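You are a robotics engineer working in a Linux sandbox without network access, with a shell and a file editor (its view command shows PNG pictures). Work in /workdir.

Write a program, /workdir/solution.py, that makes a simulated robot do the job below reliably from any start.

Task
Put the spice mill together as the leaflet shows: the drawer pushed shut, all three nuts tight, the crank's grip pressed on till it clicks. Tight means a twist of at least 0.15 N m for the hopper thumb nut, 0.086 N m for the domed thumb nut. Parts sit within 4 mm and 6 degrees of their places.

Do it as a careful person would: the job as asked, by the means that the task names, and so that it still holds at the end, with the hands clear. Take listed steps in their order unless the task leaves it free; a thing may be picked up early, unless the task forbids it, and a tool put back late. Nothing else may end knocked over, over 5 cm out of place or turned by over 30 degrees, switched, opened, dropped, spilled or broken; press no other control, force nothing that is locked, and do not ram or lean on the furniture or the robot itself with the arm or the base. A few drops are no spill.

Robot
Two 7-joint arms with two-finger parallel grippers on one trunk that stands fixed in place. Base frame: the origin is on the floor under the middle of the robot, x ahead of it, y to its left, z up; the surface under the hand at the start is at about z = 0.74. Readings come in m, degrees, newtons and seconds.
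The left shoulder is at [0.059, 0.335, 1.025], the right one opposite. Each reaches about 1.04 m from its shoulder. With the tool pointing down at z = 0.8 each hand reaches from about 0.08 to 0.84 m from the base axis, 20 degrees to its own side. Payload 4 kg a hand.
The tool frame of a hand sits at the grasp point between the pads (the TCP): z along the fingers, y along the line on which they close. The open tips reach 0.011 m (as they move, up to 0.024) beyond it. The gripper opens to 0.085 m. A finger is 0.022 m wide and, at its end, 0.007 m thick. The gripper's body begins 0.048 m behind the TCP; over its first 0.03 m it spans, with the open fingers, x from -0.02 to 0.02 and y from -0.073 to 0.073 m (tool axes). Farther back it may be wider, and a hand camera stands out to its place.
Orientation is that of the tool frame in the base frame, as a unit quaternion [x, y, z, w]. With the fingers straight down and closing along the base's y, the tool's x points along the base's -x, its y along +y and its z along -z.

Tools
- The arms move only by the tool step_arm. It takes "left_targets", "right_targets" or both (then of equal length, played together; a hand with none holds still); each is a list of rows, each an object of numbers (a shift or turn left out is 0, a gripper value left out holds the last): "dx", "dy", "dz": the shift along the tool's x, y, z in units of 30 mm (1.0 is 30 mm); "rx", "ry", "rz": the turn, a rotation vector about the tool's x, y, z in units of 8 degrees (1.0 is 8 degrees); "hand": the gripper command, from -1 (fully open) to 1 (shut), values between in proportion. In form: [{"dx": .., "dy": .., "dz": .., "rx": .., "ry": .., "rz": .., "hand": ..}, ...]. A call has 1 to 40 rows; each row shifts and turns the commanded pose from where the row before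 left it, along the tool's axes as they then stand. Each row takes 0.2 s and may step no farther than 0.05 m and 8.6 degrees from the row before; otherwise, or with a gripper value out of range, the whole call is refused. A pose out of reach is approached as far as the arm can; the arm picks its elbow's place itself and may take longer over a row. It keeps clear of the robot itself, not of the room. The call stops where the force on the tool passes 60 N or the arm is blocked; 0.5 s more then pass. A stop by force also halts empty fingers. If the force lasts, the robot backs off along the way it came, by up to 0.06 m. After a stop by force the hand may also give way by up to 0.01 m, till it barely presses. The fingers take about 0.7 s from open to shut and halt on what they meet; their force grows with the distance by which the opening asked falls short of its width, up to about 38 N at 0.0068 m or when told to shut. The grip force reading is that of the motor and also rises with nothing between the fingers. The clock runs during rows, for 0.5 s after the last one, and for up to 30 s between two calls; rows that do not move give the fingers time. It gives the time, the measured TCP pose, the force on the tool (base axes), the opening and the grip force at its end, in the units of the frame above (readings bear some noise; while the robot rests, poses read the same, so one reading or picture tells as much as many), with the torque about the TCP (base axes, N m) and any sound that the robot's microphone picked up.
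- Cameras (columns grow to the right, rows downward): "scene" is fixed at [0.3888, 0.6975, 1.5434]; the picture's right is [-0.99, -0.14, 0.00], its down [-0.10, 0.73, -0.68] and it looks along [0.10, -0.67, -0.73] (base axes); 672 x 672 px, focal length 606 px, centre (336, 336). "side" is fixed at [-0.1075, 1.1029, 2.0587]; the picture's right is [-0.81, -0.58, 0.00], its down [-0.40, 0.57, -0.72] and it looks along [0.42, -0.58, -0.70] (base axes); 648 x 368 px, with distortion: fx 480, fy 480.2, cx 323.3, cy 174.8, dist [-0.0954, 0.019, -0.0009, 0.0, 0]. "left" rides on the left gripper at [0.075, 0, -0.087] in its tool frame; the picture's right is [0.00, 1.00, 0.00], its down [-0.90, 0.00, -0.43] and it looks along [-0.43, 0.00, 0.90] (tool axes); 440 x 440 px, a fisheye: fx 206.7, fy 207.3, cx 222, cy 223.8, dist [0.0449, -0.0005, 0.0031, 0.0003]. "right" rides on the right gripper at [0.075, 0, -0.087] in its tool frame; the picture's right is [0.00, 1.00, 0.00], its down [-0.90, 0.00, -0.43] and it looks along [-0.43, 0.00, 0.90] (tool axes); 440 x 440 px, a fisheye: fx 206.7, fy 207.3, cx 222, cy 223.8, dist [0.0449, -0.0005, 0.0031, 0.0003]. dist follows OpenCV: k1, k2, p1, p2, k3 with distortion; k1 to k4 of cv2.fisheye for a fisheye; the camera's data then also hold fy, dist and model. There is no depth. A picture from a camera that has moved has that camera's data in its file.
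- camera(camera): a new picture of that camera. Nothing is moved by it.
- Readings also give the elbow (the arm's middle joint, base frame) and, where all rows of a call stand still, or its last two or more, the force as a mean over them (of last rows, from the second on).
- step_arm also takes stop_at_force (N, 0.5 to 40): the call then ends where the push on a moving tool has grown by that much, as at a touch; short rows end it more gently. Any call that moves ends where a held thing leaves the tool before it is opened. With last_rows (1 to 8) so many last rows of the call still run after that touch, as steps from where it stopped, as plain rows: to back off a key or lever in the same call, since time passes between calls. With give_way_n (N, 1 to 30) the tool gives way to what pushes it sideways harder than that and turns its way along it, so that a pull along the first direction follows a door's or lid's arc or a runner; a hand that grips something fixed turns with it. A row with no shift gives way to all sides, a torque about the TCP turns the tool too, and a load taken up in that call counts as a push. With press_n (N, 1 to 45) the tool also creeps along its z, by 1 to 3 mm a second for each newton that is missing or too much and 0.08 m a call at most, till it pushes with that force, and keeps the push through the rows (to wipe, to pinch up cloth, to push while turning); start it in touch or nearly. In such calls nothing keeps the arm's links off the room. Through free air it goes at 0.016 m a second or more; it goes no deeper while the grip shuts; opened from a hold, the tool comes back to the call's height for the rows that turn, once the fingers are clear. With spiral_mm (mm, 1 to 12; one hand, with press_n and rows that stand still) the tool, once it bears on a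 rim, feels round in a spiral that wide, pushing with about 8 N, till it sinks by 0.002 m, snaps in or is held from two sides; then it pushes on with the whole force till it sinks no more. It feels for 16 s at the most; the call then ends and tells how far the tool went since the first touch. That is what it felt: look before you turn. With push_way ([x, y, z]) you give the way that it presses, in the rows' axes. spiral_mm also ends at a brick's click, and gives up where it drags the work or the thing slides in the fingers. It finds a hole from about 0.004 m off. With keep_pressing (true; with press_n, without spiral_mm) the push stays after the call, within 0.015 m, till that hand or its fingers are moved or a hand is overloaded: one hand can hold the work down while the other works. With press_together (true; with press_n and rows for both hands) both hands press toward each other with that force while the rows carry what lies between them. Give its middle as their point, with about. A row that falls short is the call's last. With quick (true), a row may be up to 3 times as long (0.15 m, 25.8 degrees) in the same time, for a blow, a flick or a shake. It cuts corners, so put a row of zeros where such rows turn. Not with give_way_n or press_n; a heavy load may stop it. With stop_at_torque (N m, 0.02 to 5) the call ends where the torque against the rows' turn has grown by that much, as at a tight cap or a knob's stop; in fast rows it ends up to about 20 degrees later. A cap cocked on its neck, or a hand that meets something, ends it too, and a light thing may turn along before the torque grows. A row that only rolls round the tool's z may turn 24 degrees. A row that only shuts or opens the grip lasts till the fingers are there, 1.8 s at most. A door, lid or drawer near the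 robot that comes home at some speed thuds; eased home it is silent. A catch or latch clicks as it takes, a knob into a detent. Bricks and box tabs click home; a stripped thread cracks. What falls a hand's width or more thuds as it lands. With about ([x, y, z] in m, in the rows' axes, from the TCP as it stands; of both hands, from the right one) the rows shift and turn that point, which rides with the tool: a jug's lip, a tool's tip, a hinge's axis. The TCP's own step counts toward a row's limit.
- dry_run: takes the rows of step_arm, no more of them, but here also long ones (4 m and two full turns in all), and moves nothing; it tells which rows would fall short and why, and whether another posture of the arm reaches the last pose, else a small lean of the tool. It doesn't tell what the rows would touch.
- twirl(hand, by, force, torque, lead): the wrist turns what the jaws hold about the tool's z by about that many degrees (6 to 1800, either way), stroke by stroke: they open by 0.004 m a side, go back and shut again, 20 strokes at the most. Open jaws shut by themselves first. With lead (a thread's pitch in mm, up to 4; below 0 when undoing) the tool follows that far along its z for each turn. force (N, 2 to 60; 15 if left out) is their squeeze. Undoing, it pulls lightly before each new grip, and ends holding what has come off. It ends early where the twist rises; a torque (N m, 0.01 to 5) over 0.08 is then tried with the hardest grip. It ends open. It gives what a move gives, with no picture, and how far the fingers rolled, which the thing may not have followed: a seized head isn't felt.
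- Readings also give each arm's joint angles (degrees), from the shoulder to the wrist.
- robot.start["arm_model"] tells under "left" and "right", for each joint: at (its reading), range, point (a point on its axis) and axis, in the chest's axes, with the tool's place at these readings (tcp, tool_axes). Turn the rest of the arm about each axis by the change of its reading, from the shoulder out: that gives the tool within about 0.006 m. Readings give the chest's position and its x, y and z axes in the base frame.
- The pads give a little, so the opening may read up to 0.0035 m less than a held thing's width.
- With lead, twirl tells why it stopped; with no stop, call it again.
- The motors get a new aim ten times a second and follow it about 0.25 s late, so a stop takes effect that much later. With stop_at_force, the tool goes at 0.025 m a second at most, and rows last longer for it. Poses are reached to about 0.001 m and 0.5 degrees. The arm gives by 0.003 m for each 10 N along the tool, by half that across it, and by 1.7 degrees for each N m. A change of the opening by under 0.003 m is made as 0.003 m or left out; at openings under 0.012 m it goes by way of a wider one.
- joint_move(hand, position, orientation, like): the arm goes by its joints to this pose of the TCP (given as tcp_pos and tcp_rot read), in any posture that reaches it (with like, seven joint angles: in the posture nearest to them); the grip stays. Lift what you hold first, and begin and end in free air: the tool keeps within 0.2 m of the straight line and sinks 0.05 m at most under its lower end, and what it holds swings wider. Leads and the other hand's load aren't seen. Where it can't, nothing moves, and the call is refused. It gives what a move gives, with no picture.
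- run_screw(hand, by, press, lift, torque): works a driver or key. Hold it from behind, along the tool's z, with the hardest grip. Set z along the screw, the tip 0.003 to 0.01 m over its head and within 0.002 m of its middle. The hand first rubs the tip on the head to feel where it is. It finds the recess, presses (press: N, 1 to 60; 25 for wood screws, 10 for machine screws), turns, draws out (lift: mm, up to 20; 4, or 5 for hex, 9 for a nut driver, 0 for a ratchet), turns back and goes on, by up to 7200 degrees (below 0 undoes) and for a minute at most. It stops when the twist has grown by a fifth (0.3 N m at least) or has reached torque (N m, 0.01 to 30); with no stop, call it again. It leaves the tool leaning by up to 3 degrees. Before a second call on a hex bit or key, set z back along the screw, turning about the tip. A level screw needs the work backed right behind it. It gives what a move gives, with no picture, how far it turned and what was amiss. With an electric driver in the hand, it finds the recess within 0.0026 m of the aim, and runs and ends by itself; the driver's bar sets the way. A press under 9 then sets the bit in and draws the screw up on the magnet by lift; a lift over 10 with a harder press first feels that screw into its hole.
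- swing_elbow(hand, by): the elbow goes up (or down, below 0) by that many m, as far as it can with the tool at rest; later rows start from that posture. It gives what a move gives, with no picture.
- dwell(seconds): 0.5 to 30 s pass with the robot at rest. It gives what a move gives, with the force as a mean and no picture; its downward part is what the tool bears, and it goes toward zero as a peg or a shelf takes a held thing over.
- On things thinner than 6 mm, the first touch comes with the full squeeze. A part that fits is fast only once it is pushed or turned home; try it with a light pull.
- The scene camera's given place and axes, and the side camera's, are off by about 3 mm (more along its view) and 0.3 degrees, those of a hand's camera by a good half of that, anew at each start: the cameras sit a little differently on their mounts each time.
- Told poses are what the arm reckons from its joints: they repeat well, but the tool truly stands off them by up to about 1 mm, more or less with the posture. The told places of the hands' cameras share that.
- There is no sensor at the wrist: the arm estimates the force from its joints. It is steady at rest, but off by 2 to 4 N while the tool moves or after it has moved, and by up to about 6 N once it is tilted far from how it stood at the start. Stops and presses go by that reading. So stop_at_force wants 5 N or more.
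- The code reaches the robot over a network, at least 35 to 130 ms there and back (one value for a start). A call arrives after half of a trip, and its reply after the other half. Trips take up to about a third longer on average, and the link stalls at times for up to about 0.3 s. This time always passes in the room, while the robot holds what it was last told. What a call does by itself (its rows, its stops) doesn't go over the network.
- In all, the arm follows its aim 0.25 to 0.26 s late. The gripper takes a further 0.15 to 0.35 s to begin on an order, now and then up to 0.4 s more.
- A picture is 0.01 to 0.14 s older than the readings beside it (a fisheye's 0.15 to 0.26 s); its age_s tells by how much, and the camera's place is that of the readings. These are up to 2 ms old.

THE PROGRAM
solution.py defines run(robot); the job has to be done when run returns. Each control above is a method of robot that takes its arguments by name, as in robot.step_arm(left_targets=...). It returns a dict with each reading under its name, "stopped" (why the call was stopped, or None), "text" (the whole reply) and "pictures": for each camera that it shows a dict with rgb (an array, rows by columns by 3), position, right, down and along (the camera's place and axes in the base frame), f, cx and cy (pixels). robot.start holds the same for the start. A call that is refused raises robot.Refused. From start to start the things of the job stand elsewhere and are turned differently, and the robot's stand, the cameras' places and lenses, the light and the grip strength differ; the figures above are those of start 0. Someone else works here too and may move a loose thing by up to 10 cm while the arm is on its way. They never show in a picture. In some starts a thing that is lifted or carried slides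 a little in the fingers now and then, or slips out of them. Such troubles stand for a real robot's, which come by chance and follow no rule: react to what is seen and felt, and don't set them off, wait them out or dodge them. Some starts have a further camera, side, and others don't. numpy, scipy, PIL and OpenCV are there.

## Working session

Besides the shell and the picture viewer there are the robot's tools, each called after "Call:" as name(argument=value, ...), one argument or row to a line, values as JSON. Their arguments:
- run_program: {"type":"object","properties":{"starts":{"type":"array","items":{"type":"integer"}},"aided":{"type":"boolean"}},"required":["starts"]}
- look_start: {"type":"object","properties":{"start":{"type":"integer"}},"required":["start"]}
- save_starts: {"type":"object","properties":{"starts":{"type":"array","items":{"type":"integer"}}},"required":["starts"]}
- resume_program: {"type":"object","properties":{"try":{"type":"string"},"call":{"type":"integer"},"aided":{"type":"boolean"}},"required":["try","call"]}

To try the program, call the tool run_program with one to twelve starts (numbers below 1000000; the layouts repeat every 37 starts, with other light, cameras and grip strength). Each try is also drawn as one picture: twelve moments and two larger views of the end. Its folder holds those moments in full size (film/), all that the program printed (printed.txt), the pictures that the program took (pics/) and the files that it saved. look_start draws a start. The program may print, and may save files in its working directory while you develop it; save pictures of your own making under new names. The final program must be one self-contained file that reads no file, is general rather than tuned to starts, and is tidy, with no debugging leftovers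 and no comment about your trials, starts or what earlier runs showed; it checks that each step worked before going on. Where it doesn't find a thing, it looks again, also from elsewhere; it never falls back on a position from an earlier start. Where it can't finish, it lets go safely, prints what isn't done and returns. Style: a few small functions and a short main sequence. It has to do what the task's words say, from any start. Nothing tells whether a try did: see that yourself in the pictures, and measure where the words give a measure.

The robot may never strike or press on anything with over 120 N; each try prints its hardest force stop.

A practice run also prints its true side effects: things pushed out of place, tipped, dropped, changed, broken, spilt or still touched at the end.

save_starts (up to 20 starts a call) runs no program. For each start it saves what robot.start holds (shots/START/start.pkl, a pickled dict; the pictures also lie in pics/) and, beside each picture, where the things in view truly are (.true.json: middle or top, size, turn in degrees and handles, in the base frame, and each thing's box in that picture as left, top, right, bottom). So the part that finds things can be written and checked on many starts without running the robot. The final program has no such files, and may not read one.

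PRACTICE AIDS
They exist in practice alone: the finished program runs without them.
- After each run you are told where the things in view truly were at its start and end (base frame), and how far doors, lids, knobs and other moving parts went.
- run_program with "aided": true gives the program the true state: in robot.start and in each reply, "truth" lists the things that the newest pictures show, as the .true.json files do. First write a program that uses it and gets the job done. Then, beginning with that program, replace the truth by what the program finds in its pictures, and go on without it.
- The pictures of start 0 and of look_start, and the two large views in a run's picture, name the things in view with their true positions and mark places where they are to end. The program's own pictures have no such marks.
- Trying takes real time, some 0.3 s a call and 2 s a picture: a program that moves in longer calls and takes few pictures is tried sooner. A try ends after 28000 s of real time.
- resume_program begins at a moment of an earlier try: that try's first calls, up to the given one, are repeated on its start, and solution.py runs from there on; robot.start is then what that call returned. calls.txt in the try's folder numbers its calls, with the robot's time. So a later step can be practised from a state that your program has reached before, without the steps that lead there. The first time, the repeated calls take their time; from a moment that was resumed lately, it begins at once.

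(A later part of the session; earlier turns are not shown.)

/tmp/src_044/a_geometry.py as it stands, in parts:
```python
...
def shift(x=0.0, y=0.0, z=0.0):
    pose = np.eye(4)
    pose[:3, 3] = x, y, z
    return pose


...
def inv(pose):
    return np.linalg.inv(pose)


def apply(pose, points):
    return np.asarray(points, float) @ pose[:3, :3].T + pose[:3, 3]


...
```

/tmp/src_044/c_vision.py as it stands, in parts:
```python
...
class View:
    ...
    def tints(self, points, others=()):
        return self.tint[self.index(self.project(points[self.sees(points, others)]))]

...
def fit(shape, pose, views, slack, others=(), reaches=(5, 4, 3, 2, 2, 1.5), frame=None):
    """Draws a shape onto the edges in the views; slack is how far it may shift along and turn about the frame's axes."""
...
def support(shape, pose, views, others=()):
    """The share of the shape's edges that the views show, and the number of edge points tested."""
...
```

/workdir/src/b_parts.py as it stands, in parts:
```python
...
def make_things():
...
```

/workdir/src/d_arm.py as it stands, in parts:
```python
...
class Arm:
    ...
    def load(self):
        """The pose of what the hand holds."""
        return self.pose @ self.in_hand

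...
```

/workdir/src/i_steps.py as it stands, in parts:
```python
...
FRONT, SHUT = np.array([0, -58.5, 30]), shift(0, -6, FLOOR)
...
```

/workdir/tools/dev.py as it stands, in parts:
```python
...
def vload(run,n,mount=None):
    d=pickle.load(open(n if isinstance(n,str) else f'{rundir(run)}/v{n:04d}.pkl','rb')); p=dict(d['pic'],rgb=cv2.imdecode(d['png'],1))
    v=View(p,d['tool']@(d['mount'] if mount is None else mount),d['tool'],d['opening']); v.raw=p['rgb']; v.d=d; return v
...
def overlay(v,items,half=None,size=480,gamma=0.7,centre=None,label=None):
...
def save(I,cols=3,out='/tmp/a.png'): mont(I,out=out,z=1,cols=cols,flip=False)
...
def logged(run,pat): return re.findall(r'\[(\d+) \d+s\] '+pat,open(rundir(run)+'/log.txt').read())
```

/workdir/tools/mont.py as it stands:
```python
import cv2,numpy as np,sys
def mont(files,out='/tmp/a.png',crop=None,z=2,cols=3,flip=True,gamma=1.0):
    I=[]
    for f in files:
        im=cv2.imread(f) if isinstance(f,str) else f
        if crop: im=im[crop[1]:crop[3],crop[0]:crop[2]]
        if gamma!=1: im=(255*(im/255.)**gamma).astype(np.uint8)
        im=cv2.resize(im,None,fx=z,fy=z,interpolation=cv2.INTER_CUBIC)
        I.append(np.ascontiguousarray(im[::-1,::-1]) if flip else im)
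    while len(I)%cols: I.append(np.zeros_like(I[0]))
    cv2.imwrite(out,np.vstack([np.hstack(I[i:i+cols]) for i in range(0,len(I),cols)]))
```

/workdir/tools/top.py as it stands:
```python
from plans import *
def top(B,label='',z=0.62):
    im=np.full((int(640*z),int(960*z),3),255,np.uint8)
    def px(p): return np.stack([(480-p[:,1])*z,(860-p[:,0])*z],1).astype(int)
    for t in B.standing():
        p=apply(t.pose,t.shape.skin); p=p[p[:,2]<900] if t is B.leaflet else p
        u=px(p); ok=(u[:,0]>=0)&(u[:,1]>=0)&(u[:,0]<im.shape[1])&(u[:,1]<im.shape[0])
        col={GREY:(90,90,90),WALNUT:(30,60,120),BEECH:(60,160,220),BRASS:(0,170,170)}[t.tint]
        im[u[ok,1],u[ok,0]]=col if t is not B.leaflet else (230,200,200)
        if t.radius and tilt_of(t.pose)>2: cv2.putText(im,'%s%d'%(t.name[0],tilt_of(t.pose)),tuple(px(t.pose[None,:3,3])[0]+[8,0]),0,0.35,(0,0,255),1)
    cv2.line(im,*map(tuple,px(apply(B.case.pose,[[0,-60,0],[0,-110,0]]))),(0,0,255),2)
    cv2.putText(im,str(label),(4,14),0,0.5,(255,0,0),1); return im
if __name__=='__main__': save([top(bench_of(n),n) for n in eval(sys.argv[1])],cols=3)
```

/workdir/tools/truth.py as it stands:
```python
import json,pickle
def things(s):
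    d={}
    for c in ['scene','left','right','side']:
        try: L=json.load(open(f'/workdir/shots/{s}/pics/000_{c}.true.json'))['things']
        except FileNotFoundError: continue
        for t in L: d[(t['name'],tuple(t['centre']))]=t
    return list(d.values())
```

```bash
cd /workdir && cat src/i_steps.py; cat tools/harness.py; cat tools/tr.sh; cat b
```

```text
# ---------------------------------------------------------------- the steps of the leaflet

FRONT, SHUT = np.array([0, -58.5, 30]), shift(0, -6, FLOOR)
HOPPER_NUT_TWIST, DOMED_NUT_TWIST = 0.15, 0.086


def find_parts(bench):
    for _ in range(3):
        survey(bench)
        if all(part.pose is not None for part in bench.parts):
            break


def view_front(bench, pose, spots, sideways):
    """A view of the side of the case that is its front if it has this pose; None if no hand gets there."""
    eyes = [FRONT + (x, -out, up) for out, up in spots for x in sideways]
    return peek(bench, apply(pose, [FRONT + (x, -5, -5) for x in range(-54, 55, 9)]), apply(pose, eyes))


def openness(view, pose):
    """How much darker the middle of the front is than the ends of the walls beside it."""
    def shade(xs):
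        points = apply(pose, [(x, FRONT[1], z) for x in xs for z in range(14, 36, 2)])
        return np.log(np.median(view.image[view.index(view.project(points))][:, 0]) + 5)
    return max(shade(side * np.arange(50, 57)) - shade(side * np.arange(38, 45)) for side in (-1, 1))


def find_front(bench):
    case, signs = bench.case, []
    for spin in (0, 180):
        view = view_front(bench, case.pose @ turn(Z, spin), ((130, 125), (110, 150), (160, 165), (80, 150), (110, 200)),
                          (0, 40, -40, 80, -80))
        signs.append(openness(view, case.pose @ turn(Z, spin)) if view and confirm(bench, case, [view]) else None)
    if signs == [None, None]:
        raise Trouble("the sides of the case could not be seen")
    bench.put(case, case.pose @ turn(Z, 180 * np.argmax([0.3 if sign is None else sign for sign in signs])))


def place_case(bench):
    """Sees to it that the case stands in reach, with room before its open side."""
    find_front(bench)
    for _ in range(10):
        bench.site, blockers = plan_site(bench)
        if blockers:
            set_aside(bench, blockers[0])
        elif bench.site is bench.case.pose:
            return
        else:
            arm, hold, pose, goal = plan_mounting(bench, bench.case, [bench.site])
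            pick(arm, bench.case, hold, pose)
            put_down(arm, goal)
    raise Trouble("no room could be made before the case")


def insert_drawer(bench):
    case, drawer = bench.case, bench.things["drawer"]
    if bench.site is None or np.abs(case.pose - bench.site).max() > 20:
        place_case(bench)
    arm, _ = fetch(bench, drawer)

    def at(y, x=0.0, z=0.0):
        return case.pose @ shift(x, y, FLOOR + 2.2 + z) @ inv(arm.in_hand)

    arm.go(at(-135), 8)
    for x, z in ((0, 0), (0, 2), (1.2, 0.5), (-1.2, 0.5), (0, -1.5), (0, 4)):
        for _ in range(2):
            sight(arm, case)
            arm.settle(at(-127, x, z))
        free = arm.line(at(-108, x, z), 3, stop_at_force=6)
        sight(arm, case)
        if free and (inv(case.pose) @ arm.load)[1, 3] > -110:
            break
        arm.line(at(-132), 5)
    else:
        raise Trouble("the drawer did not go into the case")
    for y in (-85, -48):
        arm.line(at(y), 4, stop_at_force=8)
        sight(arm, case)
    drawer.seat = inv(case.pose) @ arm.load
    arm.release()
    arm.rise(60, 10)
    bench.site = None


def drawer_out(bench):
    """Looks how far the drawer stands out of the case."""
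    case, drawer = bench.case, bench.things["drawer"]
    view = view_front(bench, case.pose, ((110, 150), (70, 160), (30, 190)), (100, -100, 140, -140, 50, -50))
    if view is None or not confirm(bench, case, [view]):
        raise Trouble("the front of the case could not be seen")
    hiders = bench.hiders(drawer, case.pose)
    out = max(np.arange(-1, 80), key=lambda y: support(drawer.shape, case.pose @ shift(y=-y) @ SHUT, [view], hiders)[0])
    drawer.seat = shift(y=-out) @ SHUT
    bench.put(case, case.pose)
    return out


def shut_drawer(bench):
    """Pushes the knob with the edge of the shut fingers till the drawer is seen to be home."""
    for _ in range(4):
        out = drawer_out(bench)
        if out < 2:
            return
        arm, home = plan_push(bench, out)
        if arm is None:
            break
        outward = -bench.case.pose[:3, 1]
        take_turn(arm, 0)
        arm.go(shift(*(out + 12) * outward) @ home, 10)
        arm.line(shift(*-3 * outward) @ home, 4, stop_at_force=8)
        arm.line(shift(*25 * outward) @ home, 10)
        bench.things["drawer"].seat = SHUT
        bench.put(bench.case, bench.case.pose)
    raise Trouble("the drawer is not shut")


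def turn_nut(arm, nut, angle, torque):
    """Screws the nut on till the twist rises to torque, and centres the open hand on it again; tells whether it rose."""
    rolled, risen = arm.twirl(angle, torque)
    nut.turned += rolled
    nut.seat = shift(z=-min(THREAD, nut.turned / 360)) @ nut.seats[0]
    nut.pose = at_height(nut.pose, (arm.bench.case.pose @ nut.seat)[2, 3])
    arm.settle(shift(*(nut.pose @ nut.holds[0].pose)[:3, 3]) @ turn(Z, lean_and_yaw(arm.pose)[3]) @ DOWN)
    return risen


def run_down(arm, nut):
    """Starts a nut on its thread under a light push, and turns it till it bears."""
    _, nut.pose = easiest(arm, nut, nut.alike(nut.pose), nut.holds[0])
    come_down(arm, nut, nut.holds[0])
    arm.set_fingers(nut.width - 3)
    arm.follow([arm.aim @ turn(Z, 6 * k) for k in range(6)], press_n=4)
    if not any(turn_nut(arm, nut, 580, 0.12) and nut.turned > 300 * THREAD for _ in range(8)):
        raise Trouble(f"the {nut.name} did not go down its thread")


def tighten(arm, nut, needed):
    """Twists a nut well over what is needed, as far as the grip holds, and checks that it turns no more."""
    turn_nut(arm, nut, 45, needed + 0.05)
    for margin in (0.025, 0.025, 0.01, 0.01):
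        before = nut.turned
        if turn_nut(arm, nut, 25, needed + margin) and nut.turned < before + 10:
            arm.rise(50, 10)
            return
    raise Trouble(f"the {nut.name} did not get tight")


def fit_nut(bench, nut):
    mount(bench, nut)
    arm = min(bench.arms, key=lambda arm: easiest(arm, nut, nut.alike(nut.pose), nut.holds[0])[0] + (arm.aim is arm.home))
    run_down(arm, nut)
    tighten(arm, nut, HOPPER_NUT_TWIST)


def square_spindle(bench, seat):
    """Pinches the spindle's square and turns it to suit the crank's seat; learns just where the spindle stands."""
    case, spindle = bench.case, bench.things["spindle"]
    hold = shift(z=64 + tip_reach(7)) @ DOWN
    _, arm, yaw = min(((abs(joints[6]) + 50 * (arm.aim is arm.home), arm, yaw) for arm in bench.arms
                       for yaw in heading(seat[:3, 0]) + np.arange(0, 360, 90)
                       if (joints := arm.solve(shift(z=30) @ spindle.pose @ turn(Z, yaw - heading(spindle.seat[:3, 0])) @ hold)) is not None),
                      key=first, default=(0, None, 0))
    if arm is None:
        raise Trouble("no hand reaches the spindle")

    def pinch(spin, up=0):
        return case.pose @ shift(*spindle.seat[:3, 3] + up * Z) @ turn(Z, yaw + spin) @ hold

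    take_turn(arm, 18)
    arm.go(pinch(0, 25))
    reseat(bench, spindle, sight(arm, case))
    arm.line(pinch(0), 5, stop_at_force=6)
    for spin in (0, 45, 22, -22):
        arm.line(pinch(spin))
        arm.set_fingers(0)
        arm.follow([arm.aim] * 3)
        if arm.opening < 7.9:
            break
        arm.set_fingers(18)
    arm.line(pinch(0))
    arm.set_fingers(18)
    arm.rise(25)
    spindle.seat = shift(*spindle.seat[:3, 3]) @ turn(Z, yaw)
    reseat(bench, spindle, sight(arm, case))


def fit_crank(bench):
    crank, (cost, seat) = bench.things["crank"], plan_crank(bench)
    if cost == np.inf:
        raise Trouble("no hand could steady the crank")
    if crank.seat is None and crank.pose is not None:
        square_spindle(bench, seat)
    crank.seats = [shift(*bench.things["spindle"].seat[:2, 3]) @ seat]
    mount(bench, crank)


def read_crank(bench):
    """Looks where the crank points."""
    case, crank = bench.case, bench.things["crank"]
    eyes = [(x, y, z) for z in (165, 200) for x, y in ((60, 70), (60, -70), (130, 0), (-20, 0))]
    view = peek(bench, apply(crank.pose, grid(range(0, 100, 12), (-10, 10))), apply(crank.pose, eyes))
    if view is None or not confirm(bench, case, [view]):
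        raise Trouble("the crank could not be seen")
    crank.pose = max(all_round(crank.pose, 3), key=lambda pose: support(crank.shape, pose, [view])[0])
    reseat(bench, crank, [view])


def centre_square(arm, nut):
    """Easing the nut takes the spindle to the middle of its play in the crank; a push holds it there as the nut goes home."""
    arm.roll((60 - arm.side * arm.joints[6]) / 12, 12)
    arm.settle(arm.aim)
    arm.set_fingers(0)
    arm.roll(-10, 12)
    arm.follow([arm.aim @ turn(Z, max(0, angle)) for angle in range(-50, 91, 10)], press_n=10)
    arm.settle(arm.pose)
    arm.set_fingers(nut.width + 10)


def fit_dome(bench):
    """Screws the domed nut on while the other hand keeps the crank, and with it the spindle, from turning."""
    dome = bench.things["domed nut"]
    dome.seats = all_round(shift(*bench.things["spindle"].seat[:2, 3], DOME_SEAT + THREAD))
    mount(bench, dome)
    read_crank(bench)
    _, arm, tool = plan_steadying(bench, bench.things["crank"].pose)
    if arm is None:
        raise Trouble("no hand reaches the crank's end")
    take_turn(arm, 40)
    arm.go(tool @ shift(z=-35))
    if not arm.line(tool, 6, stop_at_force=7):
        raise Trouble("the fingers met the crank")
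    arm.set_fingers(22)
    arm.busy = True
    try:
        run_down(arm.partner, dome)
        centre_square(arm.partner, dome)
        tighten(arm.partner, dome, DOMED_NUT_TWIST)
    finally:
        arm.busy = False
    arm.partner.park()
    arm.set_fingers(40)
    arm.withdraw()


def press_grip(bench, grip):
    """Presses on the grip with the shut fingers till it snaps, then lifts the crank's end by as much as it gave."""
    hold = grip.holds[0]
    _, pose, arm = min(((cost + (arm.aim is arm.home), pose, arm) for arm in bench.arms
                        for cost, pose in [easiest(arm, grip, grip.alike(grip.pose), hold)]), key=first)
    on_top = shift(z=35 - grip.tips + tip_reach(0) - tip_reach(hold.width)) @ pose @ hold.pose
    take_turn(arm, 0)
    arm.go(shift(z=10) @ on_top, 5)
    arm.rise(-20, 2, stop_at_force=5)
    for force in range(12, 40, 6):
        if "snap" not in bench.sounds:
            arm.follow([arm.aim] * 8, press_n=force)
    sag = np.clip(on_top[2, 3] - arm.pose[2, 3], 0, 6)
    arm.rise(18, 6)
    arm.set_fingers(hold.width + SPARE_OPENING)
    arm.settle(shift(z=25) @ pose @ hold.pose)
    arm.rise(-25 - sag, 5, stop_at_force=7)
    arm.set_fingers(0)
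    arm.rise(sag, 1, stop_at_force=8)
    arm.set_fingers(hold.width + SPARE_OPENING)
    arm.rise(50, 10)


def fit_grip(bench):
    crank, grip = bench.things["crank"], bench.things["grip"]
    read_crank(bench)
    grip.seats = all_round(crank.seat @ shift(CRANK_PIN, 0, 7))
    if grip.seat is not None:
        grip.seat, grip.pose = grip.seats[0], bench.case.pose @ grip.seats[0]
    bench.sounds = ""
    mount(bench, grip)
    press_grip(bench, grip)
    if "snap" not in bench.sounds:
        raise Trouble("the grip did not click")


def on(name, action):
    return lambda bench: action(bench, bench.things[name])


STEPS = {
    "find the parts": find_parts,
    "stand the case in reach": place_case,
    "slide the drawer in": insert_drawer,
    "push the drawer shut": shut_drawer,
    "set the grinding ring in": on("ring", mount),
    "set the spindle in": on("spindle", mount),
    "set the hopper on": on("hopper", mount),
    "tighten the first hopper nut": on("first nut", fit_nut),
    "tighten the second hopper nut": on("second nut", fit_nut),
    "set the crank on": fit_crank,
    "tighten the domed nut": fit_dome,
    "press the grip on": fit_grip,
    "see that the drawer is still shut": shut_drawer,
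}


def stand_clear(bench):
    for arm in bench.arms:
        arm.park()


def succeeds(robot, bench, *actions):
    try:
        for action in actions:
            action(bench)
    except (Trouble, robot.Refused) as trouble:
        print("Trouble:", trouble)
        return False
    return True


def carry_out(robot, bench, step):
    """Does a step; after a trouble it frees the hands, looks the table over anew and tries again."""
    return succeeds(robot, bench, step) or any(succeeds(robot, bench, let_go, survey, step) for _ in range(9))


def run(robot):
    bench, left = Bench(robot), list(STEPS)
    while left and carry_out(robot, bench, STEPS[left[0]]):
        left.pop(0)
    if not any(succeeds(robot, bench, let_go, stand_clear) for _ in range(3)):
        left.append("take the hands clear")
    print("Not done: " + "; ".join(left) if left else "The spice mill is put together.")


# ================================================================ practice harness
import sys, pickle, base64, time, traceback
np.set_printoptions(precision=1, suppress=True, linewidth=200)
NAMES = {'case': 'mill case', 'drawer': 'mill drawer', 'ring': 'grinding ring', 'spindle': 'mill spindle', 'hopper': 'hopper',
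         'crank': 'mill crank', 'first nut': 'hopper thumb nut', 'second nut': 'hopper thumb nut', 'domed nut': 'domed thumb nut',
         'grip': 'crank grip', 'board': 'grey work board', 'leaflet': 'leaflet'}
class Proxy:
    def __init__(s, robot):
        s._r, s.n, s.start, s.Refused, s.t = robot, 0, dict(robot.start), robot.Refused, 0
        s.truth = robot.start.get('truth'); s.calls = open('calllog.txt', 'w', buffering=1)
    def __getattr__(s, k):
        f = getattr(s._r, k)
        def call(**kw):
            s.n += 1
            try: r = f(**kw)
            except s.Refused as e:
                s.calls.write(f'{s.n} {k} REFUSED {e}\n'); raise
            s.t = r.get('time', s.t); s.last = r
            if r.get('truth'): s.truth = r['truth']
            h = kw.get('hand') or kw.get('camera') or ('left' if 'left_targets' in kw else 'right')
            o = {a: (len(b) if isinstance(b, list) and a.endswith('targets') else b) for a, b in kw.items() if a not in ('position', 'orientation', 'like')}
            if k == 'dry_run': s.calls.write(f'{s.n} dry {r["text"][:200]!r}\n')
            elif h + '_tcp_pos' in r:
                s.calls.write(f'{s.n} {s.t} {k} {o} p={np.array(r[h+"_tcp_pos"])*1000} w={r[h+"_grip_width"]*1000:.1f} G={r[h+"_gripper_force"]} F={r[h+"_ft_force"]} T={r[h+"_wrist_torque"]} j={np.round(r[h+"_joint angles"]).astype(int)} {r["stopped"] or ""} {[(a, r[a]) for a in r if not a.startswith(("left_", "right_", "chest", "text", "pictures", "truth", "time", "stopped", "left j", "right j"))] or ""}\n')
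            return r
        return call
_look = Arm.look
VIEWS = []
def look(self):
    v = _look(self); p = self.robot.last['pictures'][self.name]; v.n = self.robot.n
    ok, jpg = cv2.imencode('.png', p['rgb'])
    pickle.dump(dict(pic={k: x for k, x in p.items() if k != 'rgb'}, png=jpg, tool=v.tool, mount=self.mount, opening=self.opening, hand=self.name,
                     poses={k: t.pose for k, t in self.bench.things.items()}, held=self.held and self.held.name, in_hand=self.in_hand, truth=self.robot.last.get('truth')),
                open(f'v{v.n:04d}.pkl', 'wb'))
    return v
Arm.look = look
def P(pose):
    return 'None' if pose is None else f'{pose[:3,3]} yaw {heading(pose[:3,0]):.1f} tilt {tilt_of(pose):.1f}' + (f' to {heading(pose[:3,2]):.0f}' if tilt_of(pose) > 0.3 else '')
def say(*a): print(f'[{ROBOT.n} {ROBOT.t:.0f}s]', *a, flush=True)
def ckpt(bench, tag, left):
    d = dict(n=ROBOT.n, start={k: ROBOT.start[k] for k in ('arm_model', 'chest axes', 'chest position')}, left=left, site=bench.site,
             things={k: {a: b for a, b in vars(t).items() if a in ('pose', 'seat', 'seats', 'turned')} for k, t in bench.things.items()},
             arms={a.name: dict(aim=None if a.aim is a.home else a.aim, mount=a.mount, cast=a.cast, held=a.held and a.held.name, in_hand=a.in_hand, hold=a.hold and vars(a.hold)) for a in bench.arms})
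    pickle.dump(d, open(f'ck_{tag}.pkl', 'wb')); say('checkpoint', tag)
def truth_list():
    return [t for t in ROBOT.truth or [] if abs(t['centre'][1]) < 0.5]
def true_of(t, pose=None):
    c = apply(t.pose if pose is None else pose, t.shape.middle); m = [x for x in truth_list() if x['name'] == NAMES[t.name]]
    return min(m, key=lambda x: np.linalg.norm(np.array(x['centre']) * 1000 - c)) if m else None
def err(t):
    x = t.pose is not None and true_of(t)
    if not x: return ''
    return f"err {apply(t.pose, t.shape.middle) - np.array(x['centre']) * 1000} tilt {x['tilt']}" + (f" dyaw {wrap(heading(t.pose[:3, 0]) - x['yaw'], t.period):.1f}" if t.period else f" yaw {x['yaw']}")
def wrapped(name):
    def deco(g):
        f = globals()[name]; globals()[name] = lambda *a, **k: g(f, *a, **k)
    return deco
LAST = {}
@wrapped('best_fit')
def _(f, *a):
    r = f(*a); LAST['score'] = r[0]; return r
@wrapped('confirm')
def _(f, bench, thing, views, *a):
    old = thing.pose; r = f(bench, thing, views, *a)
    say('confirm', thing.name, '%.2f' % LAST['score'], 'moved', thing.pose[:3, 3] - old[:3, 3], '%.1f' % np.linalg.norm(rotvec(thing.pose @ inv(old))), err(thing), '' if r else 'FAILED'); return r
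@wrapped('search')
def _(f, bench, thing, spots, views):
    r = f(bench, thing, spots, views)
    say('search', thing.name, P(thing.pose), '%.2f' % LAST['adopt'], err(thing), [p[:3, 3] for p in r] or ''); return r
@wrapped('adopt')
def _(f, bench, thing, score, pose, views):
    f(bench, thing, score, pose, views); LAST['adopt'] = score
@wrapped('look_closer')
def _(f, bench, thing, poses, views):
    f(bench, thing, poses, views); say('closer', thing.name, P(thing.pose), '%.2f' % LAST['adopt'], err(thing))
@wrapped('find_sheet')
def _(f, thing, guesses, views, *a):
    f(thing, guesses, views, *a); say('sheet', thing.name, P(thing.pose), '%.2f' % support(thing.shape, thing.pose, views)[0])
@wrapped('refit')
def _(f, arm, view, **k):
    old, t = arm.in_hand, arm.held; f(arm, view, **k)
    say('in hand', t.name, arm.in_hand[:3, 3] - old[:3, 3], rotvec(arm.in_hand @ inv(old)), 'support %.2f %d' % support(t.shape, view.tool @ arm.in_hand, [view]), 'w %.1f' % arm.opening, err(t))
@wrapped('reseat')
def _(f, bench, part, views):
    f(bench, part, views); say('reseat', part.name, P(part.seat), 'support %.2f %d' % support(part.shape, part.pose, views, bench.hiders(part, part.pose)), err(part))
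@wrapped('openness')
def _(f, *a):
    r = f(*a); say('openness %.2f' % r); return r
@wrapped('drawer_out')
def _(f, bench):
    r = f(bench); say('drawer out', r, err(bench.things['drawer'])); return r
@wrapped('leave')
def _(f, arm, seat):
    t, b = arm.held, arm.bench; say('leave', t.name, 'at', P(inv(b.case.pose @ seat) @ arm.load)); f(arm, seat)
    say('left', t.name, 'credit %.2f' % LAST['score'], err(t))
@wrapped('sink')
def _(f, arm, seat, feel):
    r = f(arm, seat, feel); say('sink', arm.held.name, '%.1f' % r); return r
@wrapped('read_crank')
def _(f, bench):
    f(bench); y = {t['name']: t for t in truth_list()}
    if 'mill spindle' in y and 'mill crank' in y: say('OFFSET %.0f' % wrap(y['mill spindle']['yaw'] - y['mill crank']['yaw'], 90), 'tilts', y['mill spindle']['tilt'], y['mill crank']['tilt'])
@wrapped('tighten')
def _(f, arm, nut, *a, **k):
    f(arm, nut, *a, **k); say('TIGHT', nut.name, round(nut.turned))
@wrapped('sight')
def _(f, *a):
    r = f(*a); LAST['view'] = r[-1]; return r
@wrapped('plan_site')
def _(f, bench):
    t0 = time.process_time(); r = f(bench); say('plan_site', 'stay' if r[0] is bench.case.pose else P(r[0]), [t.name for t in r[1]], '%.0fs' % (time.process_time() - t0)); return r
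@wrapped('plan_move')
def _(f, bench, thing):
    t0 = time.process_time(); r = f(bench, thing)
    if r is None: say('plan_move', thing.name, 'NONE', '%.0fs' % (time.process_time() - t0)); return r
    a, h, p, g = r; w = h.width; h = h.pose
    say('plan_move', thing.name, a.name, 'from', P(p), 'to', P(g), 'leans %.0f %.0f w %.0f' % (180 - tilt_of(p @ h), 180 - tilt_of(g @ h), w), '%.0fs' % (time.process_time() - t0)); return r
@wrapped('pick')
def _(f, arm, thing, hold, pose):
    say('pick', thing.name, arm.name, P(pose)); f(arm, thing, hold, pose)
def traced(step):
    def call(*a):
        try: return step(*a)
        except (Trouble, ROBOT.Refused) as e:
            say('TROUBLE', e, [f.name for f in traceback.extract_tb(e.__traceback__) if f.name not in ('_', '<lambda>', 'call')]); raise
    return call
let_go, survey, stand_clear = traced(let_go), traced(survey), traced(stand_clear)
def begin(robot):
    global ROBOT
    sys.stdout = open('log.txt', 'w', buffering=1)
    ROBOT = Proxy(robot)
    d = CKPT and pickle.loads(base64.b64decode(CKPT))
    if d: ROBOT.start.update(d['start']); ROBOT.n = d['n']
    bench = Bench(ROBOT); left = list(STEPS)
    if d:
        left, bench.site = d['left'], d['site']
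        for k, v in d['things'].items(): vars(bench.things[k]).update(v)
        for a in bench.arms:
            vars(a).update(d['arms'][a.name]); a.held = a.held and bench.things[a.held]; a.hold = a.hold and Hold(**a.hold)
            if a.aim is None: a.aim = a.home
    return bench, left
def steps(bench, left, until=None):
    while left and left[0] != until:
        say('STEP', left[0])
        if not carry_out(ROBOT, bench, traced(STEPS[left[0]])): say('GAVE UP', left[0]); return False
        left.pop(0); ckpt(bench, '%02d' % (len(STEPS) - len(left)), left)
    return True
def run(robot):
    bench, left = begin(robot)
    try: main(bench, left)
    except Exception: say('CRASH'); traceback.print_exc(file=sys.stdout)
    say('END')
for d in runs/$1_*; do echo "== ${d##*_}: $(grep -c STEP $d/log.txt) steps; $(grep -ho 'OFFSET [-0-9]*' $d/log.txt | tr '\n' ' ') $(grep -h TIGHT $d/log.txt | sed 's/.* //' | tr '\n' ' ')"; grep -E "TROUBLE|GAVE|CRASH" $d/log.txt | sed "s/^\[\([0-9]*\) [0-9]*s\] TROUBLE/\1/; s/'//g; s/, line, follow, check_load//" | cut -c1-150 | uniq -c -f1 | sed 's/^ *//' | head -${2:-9}; done
#!/bin/bash
cd /workdir; python3 tools/build.py exp/$1.py $2
```

```bash
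cd /workdir && ls runs | grep 047; bash tools/tr.sh 047 14
```

```text
047_start122
047_start123
047_start124
047_start125
047_start126
047_start129
047_start131
047_start133
047_start134
047_start136
047_start138
047_start139
== start122: 13 steps;  2144 2131 2206 
1 372 the first nut slipped out of the fingers [fit_nut, mount, lower, go, follow, check_load]
1 546 the second nut slipped out of the fingers [fit_nut, mount, lower, go, follow, check_load]
== start123: 13 steps;  2131 2145 2196 
1 208 the ring is not where it was [mount, fetch, set_aside, pick, come_down, sight]
== start124: 13 steps;  2105 2138 2171 
== start125: 13 steps;  2123 2121 2206 
1 131 the left hand did not get to its goal: stopped in row 1 (left hand): the force on the tool changed by as much as was asked; the commanded pose now
2 184 the left hand did not get to its goal: stopped in row 2 (left hand): the force on the tool changed by as much as was asked; the commanded pose now
1 347 the spindle is not where it was [mount, fetch, set_aside, put_down, sight]
== start126: 13 steps;  2115 2113 2197 
1 177 the drawer is not where it was [insert_drawer, fetch, set_aside, put_down, sight]
1 303 the left hand did not get to its goal: stopped in row 3 (left hand): the force on the tool changed by as much as was asked; the commanded pose now
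== start129: 3 steps;  
2 110 the drawer slipped out of the fingers [insert_drawer, go, follow, check_load]
2 234 it found no way there; nothing moved [survey, look_closer, peek_round, peek, go, settle, _answer]
1 432 the drawer was not found [insert_drawer, fetch]
2 501 it found no way there; nothing moved [survey, look_closer, peek_round, peek, go, settle, _answer]
1 698 the drawer was not found [insert_drawer, fetch]
1 786 it found no way there; nothing moved [survey, look_closer, peek_round, peek, go, settle, _answer]
1 899 the drawer was not found [insert_drawer, fetch]
1 [899 1468s] GAVE UP slide the drawer in
== start131: 13 steps;  2141 2139 2173 
== start133: 4 steps;  
1 193 the drawer slipped out of the fingers [insert_drawer, go, follow, check_load]
4 342 the right hand did not get to its goal: stopped in row 2 (right hand): the force on the tool changed by as much as was asked; the commanded pose n
4 684 the right hand did not get to its goal: stopped in row 3 (right hand): the force on the tool changed by as much as was asked; the commanded pose n
1 960 the right hand did not get to its goal: stopped in row 4 (right hand): the force on the tool changed by as much as was asked; the commanded pose n
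1 1045 the right hand did not get to its goal: stopped in row 4 (right hand): the force on the tool changed by as much as was asked; the commanded pose 
1 [1045 1667s] GAVE UP push the drawer shut
== start134: 13 steps;  2135 2144 2177 
== start136: 13 steps;  2132 2122 2197 
1 209 the ring slipped out of the fingers [mount, fetch, pick, rise]
== start138: 13 steps;  2158 2138 2169 
1 221 the spindle slipped out of the fingers [mount, lower, go, follow, check_load]
1 329 the first nut slipped out of the fingers [fit_nut, mount, lower, go, follow, check_load]
== start139: 13 steps;  2133 2143 2213 
1 397 the case is not where it was [fit_crank, square_spindle, sight]
```

```bash
cd /workdir && d=$(ls -d runs/047_*125); awk '/STEP slide the drawer/,/STEP set the grinding/' $d/log.txt | cut -c1-200 | tail -45
```

```text
[171 270s] sheet board [560.8 138.2 740. ] yaw 4.2 tilt 0.0 0.50
[171 270s] confirm case 0.61 moved [-1.   1.8  0. ] 0.3  
[171 270s] confirm hopper 0.83 moved [-0.  -0.2  0. ] 0.1  
[171 270s] confirm grip 0.78 moved [ 0.6  0.  -0.4] 1.7  
[171 270s] confirm domed nut 0.77 moved [-0.   0.7  0.9] 1.3  
[171 270s] confirm crank 0.81 moved [-0.6 -0.2 -0. ] 0.3  
[171 270s] confirm ring 0.74 moved [-0.1  0.3  0. ] 0.0  
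[171 270s] confirm spindle 0.60 moved [0. 0. 0.] 0.0  FAILED
[171 270s] confirm first nut 0.82 moved [ 0.2 -0.2  0. ] 0.0  
[171 270s] confirm second nut 0.72 moved [0.1 0.2 0. ] 0.0  
[171 270s] search spindle [726.4 386.1 755.1] yaw -166.0 tilt 98.6 to 12 0.61  
[180 298s] confirm case 0.69 moved [ 0.7 -1.7 -0. ] 0.4  
[180 298s] drawer out 8 
[184 304s] TROUBLE the left hand did not get to its goal: stopped in row 2 (left hand): the force on the tool changed by as much as was asked; the commanded pose now lies on the row's line, as far alo
Trouble: the left hand did not get to its goal: stopped in row 2 (left hand): the force on the tool changed by as much as was asked; the commanded pose now lies on the row's line, as far along as the 
[224 350s] sheet board [561.7 137.7 740. ] yaw 3.9 tilt 0.0 0.53
[224 350s] confirm case 0.68 moved [-0.4  1.3  0. ] 0.2  
[224 350s] confirm hopper 0.81 moved [-0.1  0.   0. ] 0.1  
[224 350s] confirm grip 0.74 moved [-0.2 -0.1 -0.1] 0.5  
[224 350s] confirm domed nut 0.78 moved [-0.1  0.2 -0.1] 1.0  
[224 350s] confirm crank 0.77 moved [ 0.3 -0.   0. ] 0.1  
[224 350s] confirm ring 0.82 moved [-0.2 -0.3  0. ] 0.0  
[224 350s] confirm spindle 0.67 moved [-0.1  0.1 -0.6] 0.9  
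[224 350s] confirm first nut 0.80 moved [-0.3  0.1  0. ] 0.0  
[224 350s] confirm second nut 0.72 moved [-0.3 -0.2  0. ] 0.0  
[233 369s] confirm case 0.56 moved [ 0.5 -1.6 -0. ] 0.1  
[233 369s] drawer out 8 
[237 376s] TROUBLE the left hand did not get to its goal: stopped in row 2 (left hand): the force on the tool changed by as much as was asked; the commanded pose now lies on the row's line, as far alo
Trouble: the left hand did not get to its goal: stopped in row 2 (left hand): the force on the tool changed by as much as was asked; the commanded pose now lies on the row's line, as far along as the 
[278 428s] sheet board [562.1 137.8 740. ] yaw 3.9 tilt 0.0 0.54
[278 428s] confirm case 0.63 moved [-0.4  1.8  0. ] 0.3  
[278 428s] confirm hopper 0.83 moved [ 0.2 -0.   0. ] 0.1  
[278 428s] confirm grip 0.74 moved [-0.1 -0.2  0.3] 0.8  
[278 428s] confirm domed nut 0.78 moved [ 0.1 -0.1  0. ] 0.6  
[278 428s] confirm crank 0.80 moved [-0.1  0.1  0. ] 0.1  
[278 428s] confirm ring 0.74 moved [0.3 0.1 0. ] 0.0  
[278 428s] confirm spindle 0.65 moved [-0.5  0.5 -0.5] 0.7  
[278 428s] confirm first nut 0.79 moved [ 0.4 -0.3  0. ] 0.0  
[278 428s] confirm second nut 0.77 moved [ 0.1 -0.1  0. ] 0.0  
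[287 446s] confirm case 0.68 moved [ 0.2 -1.9 -0. ] 0.0  
[287 446s] drawer out 35 
[299 465s] confirm case 0.63 moved [-1.8 -4.  -0. ] 0.9  
[299 465s] drawer out 0 
[299 465s] checkpoint 04
[299 465s] STEP set the grinding ring in
```

```bash
cd /workdir && cat tools/dev.py; cat /tmp/e.py; for s in 125 126 133; do d=$(ls -d runs/047_*$s); grep -h "drawer out" $d/log.txt | tr '\n' ' '; echo; done; grep -h "drawer out" runs/04[0-9]_*/log.txt | sed 's/.*drawer out //' | awk '{print $1}' | sort -n | uniq -c | tr '\n' ';'
```

```text
import sys,pickle,glob,os,time,json
sys.path.insert(0,'/workdir/tools')
from mont import mont
from truth import things
DBG=[]
for f in sorted(glob.glob('/workdir/src/?_*.py')): exec(compile(open(f).read(),f,'exec'))
np.set_printoptions(precision=2,suppress=True,linewidth=200)
def rundir(run): return run if run.startswith('/') else sorted(glob.glob(f'/workdir/runs/*{run}'))[-1]
def vload(run,n,mount=None):
    d=pickle.load(open(n if isinstance(n,str) else f'{rundir(run)}/v{n:04d}.pkl','rb')); p=dict(d['pic'],rgb=cv2.imdecode(d['png'],1))
    v=View(p,d['tool']@(d['mount'] if mount is None else mount),d['tool'],d['opening']); v.raw=p['rgb']; v.d=d; return v
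def vlist(run): return [int(os.path.basename(f)[1:5]) for f in sorted(glob.glob(rundir(run)+'/v0*.pkl')+glob.glob(rundir(run)+'/v1*.pkl'))]
def overlay(v,items,half=None,size=480,gamma=0.7,centre=None,label=None):
    pts=[v.project(apply(p,v.edges(s,p,[(s2,p2) for s2,p2 in items if p2 is not p])[:,0])) for s,p in items]
    a=np.vstack(pts+[np.zeros((0,2))]); c=((a.min(0)+a.max(0))/2 if len(a) else np.array([220,220])) if centre is None else np.array(centre)
    half=half or ((a.max(0)-a.min(0)).max()/2+6 if len(a) else 220); z=size/2/half
    M=np.array([[-z,0,size/2+z*c[0]],[0,-z,size/2+z*c[1]]])
    im=cv2.warpAffine((255*(v.raw[:,:,::-1]/255.)**gamma).astype(np.uint8),M,(size,size),flags=cv2.INTER_CUBIC)
    for u in a@M[:,:2].T+M[:,2]: cv2.circle(im,(int(round(u[0]*8)),int(round(u[1]*8))),7,(0,0,255),-1,cv2.LINE_AA,3)
    if label is not None: cv2.putText(im,str(label),(4,16),0,0.5,(0,255,255),1)
    return im
def save(I,cols=3,out='/tmp/a.png'): mont(I,out=out,z=1,cols=cols,flip=False)
def rect(v,T,ur,vr,z=5,grid=10,gamma=0.6):
    a=np.arange(ur[0],ur[1],1/z); b=np.arange(vr[1],vr[0],-1/z)
    uv=v.project(apply(T,np.stack(np.broadcast_arrays(a[None],b[:,None],0),-1))).astype(np.float32)
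    im=cv2.remap(v.raw[:,:,::-1].copy(),uv[...,0],uv[...,1],cv2.INTER_CUBIC)
    im=(255*(im/255.)**gamma).astype(np.uint8); g=im.copy()
    for x in np.arange(np.ceil(ur[0]/grid),ur[1]/grid):
        i=int(round((x*grid-ur[0])*z)); cv2.line(g,(i,0),(i,len(b)),(255,255,0),1); cv2.putText(im,str(int(x*grid)),(i-8,10),0,0.35,(0,0,255),1)
    for x in np.arange(np.ceil(vr[0]/grid),vr[1]/grid):
        i=int(round((vr[1]-x*grid)*z)); cv2.line(g,(0,i),(len(a),i),(255,255,0),1); cv2.putText(im,str(int(x*grid)),(0,i+3),0,0.35,(0,0,255),1)
    return cv2.addWeighted(im,0.85,g,0.15,0)
def facing(v,p):
    d=v.eye-p; return shift(*p)@turn(Z,heading(d)+90)@turn(X,90)
def P(pose):
    return 'None' if pose is None else f'{pose[:3,3]} yaw {heading(pose[:3,0]):.1f} tilt {tilt_of(pose):.1f}' + (f' to {heading(pose[:3,2]):.0f}' if tilt_of(pose) > 0.3 else '')
def tpose(v,name,T=make_things()):
    N={'case':'mill case','drawer':'mill drawer','ring':'grinding ring','spindle':'mill spindle','hopper':'hopper','crank':'mill crank','first nut':'hopper thumb nut','second nut':'hopper thumb nut','domed nut':'domed thumb nut','grip':'crank grip'}
    m=[x for x in v.d['truth'] if x['name']==N[name]]; b=v.d['poses'][name]
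    if not m: return None
    x=min(m,key=lambda x:0 if b is None else np.linalg.norm(np.array(x['centre'])*1000-b[:3,3]))
    return shift(*np.array(x['centre'])*1000)@turn(Z,x['yaw'])@shift(*-T[name].shape.middle)
def logged(run,pat): return re.findall(r'\[(\d+) \d+s\] '+pat,open(rundir(run)+'/log.txt').read())
import sys; sys.path.insert(0,'/workdir/tools')
from plans import *
from top import top
def from_ck(run,k):
    d=pickle.load(open(f'{rundir(run)}/ck_{k:02d}.pkl','rb')); B=empty_bench(); B.site=d['site']
    for k,v in d['things'].items(): vars(B.things[k]).update(v)
    return B
if __name__=='__main__':
  I=[]
  for s in (74,76,90,91):
    B=from_ck(f'038_start{s}',3); I.append(top(B,s)); out=-B.things['drawer'].seat[1,3]-6
    def pusher(out, side): return (B.case.pose @ shift(0, -76 - out, 29) @ turn(X, 20) @ turn(Z, 90 * side) @ DOWN @ shift(11 * side, 0, -18))
    print(s,P(B.case.pose),'out',round(out))
    for side in (1,-1): print('  side',side,'clear %.1f'%B.clearance(pusher(out+12,side),0),[(a.name,[round(a.stretch(apply(pusher(y,side),-WRIST*Z))) for y in (out+12,-3)],[a.solve(pusher(y,side)) is not None for y in (out+12,-3)]) for a in B.arms])
  save(I,cols=2)
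[127 218s] drawer out 8  [180 298s] drawer out 8  [233 369s] drawer out 8  [287 446s] drawer out 35  [299 465s] drawer out 0  [833 1812s] drawer out 0  
[295 515s] drawer out 8  [366 629s] drawer out 39  [387 674s] drawer out -1  [800 1889s] drawer out -1  
[338 524s] drawer out 8  [423 662s] drawer out 8  [510 802s] drawer out 8  [595 941s] drawer out 8  [680 1076s] drawer out 8  [733 1142s] drawer out 8  [818 1299s] drawer out 8  [903 1444s] drawer out 8  [956 1510s] drawer out 8  [1041 1660s] drawer out 8  
     29 -1;     14 0;     14 8;      1 35;      1 39;      1 40;      7 41;     10 42;      2 43;
```

```bash
cd /workdir && cat > /tmp/d1.py <<'E'
import sys; sys.path.insert(0,'/workdir/tools')
from dev import *
T=make_things(); I=[]
for run,ns in (('047_start125',(127,287)),('047_start126',(295,366)),('047_start133',(338,423))):
  for n in ns:
    v=vload(run,n); c=v.d['poses']['case']; c=fit(T['case'].shape,c,[v],[4,4,.01,.01,.01,4])
    s=[support(T['drawer'].shape,c@shift(y=-y)@SHUT,[v],[(T['case'].shape,c)]) for y in range(-1,80)]
    k=np.argsort([-x[0] for x in s])[:5]; print(run,n,[(int(i)-1,round(s[i][0],2),s[i][1]) for i in k], 'seat',(inv(c)@v.d['poses']['drawer'])[:3,3], apply(inv(c),v.eye))
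    I.append(overlay(v,[(T['drawer'].shape,c@shift(y=-(k[0]-1))@SHUT),(T['case'].shape,c)],label=f'{run} {n}'))
save(I)
E
OMP_NUM_THREADS=1 python3 /tmp/d1.py
```

```text
047_start125 127 [(8, np.float64(0.42), 99), (42, np.float64(0.39), 223), (13, np.float64(0.33), 155), (9, np.float64(0.32), 99), (43, np.float64(0.27), 224)] seat [  1.56 -48.32   9.52] [ 100.23 -168.58  178.84]
047_start125 287 [(35, np.float64(0.37), 201), (8, np.float64(0.35), 99), (34, np.float64(0.33), 200), (9, np.float64(0.31), 99), (13, np.float64(0.29), 156)] seat [  0.5  -15.87   8.  ] [  99.59 -170.11  179.4 ]
047_start126 295 [(8, np.float64(0.37), 99), (42, np.float64(0.37), 175), (43, np.float64(0.37), 180), (9, np.float64(0.33), 99), (13, np.float64(0.32), 155)] seat [  1.86 -47.16  11.79] [ 101.61 -167.33  178.36]
047_start126 366 [(39, np.float64(0.41), 183), (8, np.float64(0.32), 99), (38, np.float64(0.32), 179), (40, np.float64(0.3), 185), (35, np.float64(0.26), 177)] seat [  0.93 -15.21   8.  ] [ 100.9  -170.12  177.7 ]
047_start133 338 [(8, np.float64(0.5), 99), (44, np.float64(0.42), 226), (45, np.float64(0.36), 234), (9, np.float64(0.35), 99), (43, np.float64(0.35), 224)] seat [ -1.18 -48.35  11.87] [  95.35 -167.15  176.1 ]
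047_start133 423 [(8, np.float64(0.39), 99), (13, np.float64(0.36), 155), (41, np.float64(0.31), 217), (42, np.float64(0.3), 222), (6, np.float64(0.26), 66)] seat [  0.23 -13.77   8.  ] [  94.91 -167.91  176.73]
```

View /tmp/a.png

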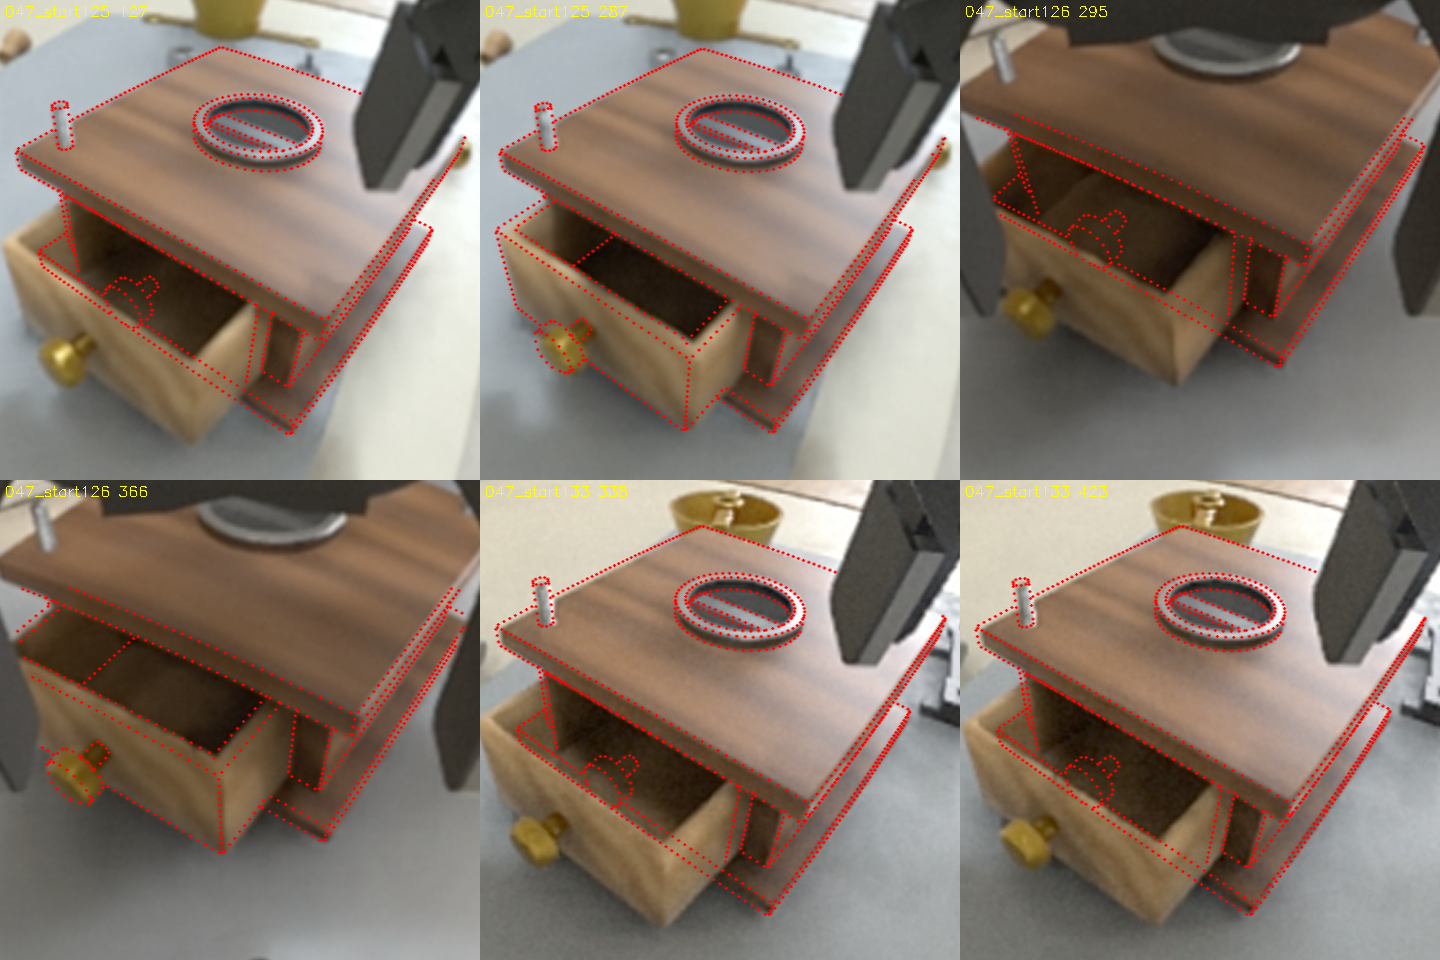

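```bash
cd /workdir && cat > /tmp/d2.py <<'E'
import sys; sys.path.insert(0,'/workdir/tools')
from dev import *
T=make_things(); I=[]
KN=np.array([(x,-65,23.5+z) for x in range(-6,7,2) for z in range(-6,7,2) if x*x+z*z<=40])
for d in sorted(glob.glob('/workdir/runs/04[0-9]_*'))+sorted(glob.glob('/workdir/runs/03[5-9]_*')):
  if not os.path.exists(d+'/log.txt'): continue
  ck=sorted(glob.glob(d+'/ck_*.pkl'))
  if not ck: continue
  arms=pickle.load(open(ck[0],'rb'))['arms']
  for n,o in logged(d,r'drawer out (-?\d+)'):
    v=vload(d,int(n)); v.tint-=arms[v.d['hand']]['cast']; c=v.d['poses']['case']; c=fit(T['case'].shape,c,[v],[4,4,.01,.01,.01,4])
    ys=np.arange(-1,80); H=[(T['case'].shape,c)]
    s=np.array([support(T['drawer'].shape,c@shift(y=-y)@SHUT,[v],H)[0] for y in ys])
    def kn(y):
        t=v.tints(apply(c@shift(y=-y)@SHUT,KN),H); return np.sum(t[:,1]>0.55)/len(KN)
    k=np.array([kn(y) for y in ys]); a=np.argmax(s+k*0.5)
    far=np.abs(ys-ys[a])>5
    print(d[-12:],n,'was',o,'now',ys[a],'s %.2f k %.2f'%(s[a],k[a]),'margin %.2f'%((s+k/2)[a]-(s+k/2)[far].max()),'knob range',ys[k>0.5][[0,-1]] if (k>0.5).any() else None)
E
OMP_NUM_THREADS=1 python3 /tmp/d2.py > /tmp/d2.out; wc -l /tmp/d2.out; awk '{ if ($4!=$6 || $12<0.25) print }' /tmp/d2.out | head -60
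```

```text
120 /tmp/d2.out
044_start115 655 was -1 now 0 s 0.53 k 1.00 margin 0.62 knob range [-1  5]
044_start117 583 was -1 now 0 s 0.63 k 0.92 margin 0.56 knob range [-1  6]
044_start120 168 was 42 now 41 s 0.52 k 1.00 margin 0.38 knob range [28 45]
047_start122 243 was 42 now 43 s 0.48 k 0.86 margin 0.22 knob range [-1 46]
047_start125 127 was 8 now 42 s 0.39 k 1.00 margin 0.29 knob range [29 45]
047_start125 180 was 8 now 39 s 0.33 k 0.95 margin 0.26 knob range [26 42]
047_start125 233 was 8 now 35 s 0.34 k 1.00 margin 0.29 knob range [23 39]
047_start126 295 was 8 now 42 s 0.37 k 1.00 margin 0.31 knob range [30 46]
047_start133 338 was 8 now 44 s 0.42 k 1.00 margin 0.23 knob range [32 48]
047_start133 423 was 8 now 41 s 0.31 k 0.97 margin 0.23 knob range [29 45]
047_start133 510 was 8 now 40 s 0.30 k 0.97 margin 0.24 knob range [27 44]
047_start133 595 was 8 now 37 s 0.30 k 0.97 margin 0.21 knob range [24 41]
047_start133 680 was 8 now 35 s 0.33 k 1.00 margin 0.28 knob range [23 40]
047_start133 733 was 8 now 33 s 0.30 k 0.97 margin 0.22 knob range [22 38]
047_start133 818 was 8 now 33 s 0.35 k 1.00 margin 0.26 knob range [20 37]
047_start133 903 was 8 now 33 s 0.33 k 1.00 margin 0.22 knob range [21 38]
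047_start133 956 was 8 now 31 s 0.36 k 1.00 margin 0.26 knob range [19 36]
047_start133 1041 was 8 now 26 s 0.36 k 1.00 margin 0.24 knob range [14 31]
047_start134 270 was 42 now 43 s 0.38 k 0.76 margin 0.17 knob range [28 46]
047_start138 166 was 41 now 41 s 0.42 k 1.00 margin 0.18 knob range [29 44]
047_start139 175 was 42 now 42 s 0.45 k 0.78 margin 0.19 knob range [-1 46]
038_start100 245 was -1 now -1 s 0.56 k 1.00 margin 0.21 knob range [-1 11]
038_start100 711 was -1 now 0 s 0.54 k 0.95 margin 0.13 knob range [-1 10]
038_start107 806 was -1 now -1 s 0.50 k 0.97 margin 0.15 knob range [-1 11]
/038_start77 632 was 0 now 0 s 0.59 k 0.95 margin 0.22 knob range [-1 10]
/038_start82 185 was 40 now 40 s 0.42 k 1.00 margin 0.23 knob range [27 46]
/038_start91 380 was 43 now 43 s 0.44 k 0.95 margin 0.21 knob range [-1 48]
/038_start91 543 was 43 now 43 s 0.45 k 0.92 margin 0.24 knob range [ 3 48]
/038_start91 592 was 42 now 43 s 0.43 k 0.92 margin 0.22 knob range [30 47]
/038_start91 641 was 42 now 42 s 0.46 k 0.92 margin 0.22 knob range [ 0 47]
/038_start91 690 was 42 now 43 s 0.44 k 0.95 margin 0.23 knob range [30 47]
/038_start98 193 was 42 now 42 s 0.51 k 1.00 margin 0.21 knob range [31 47]
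```

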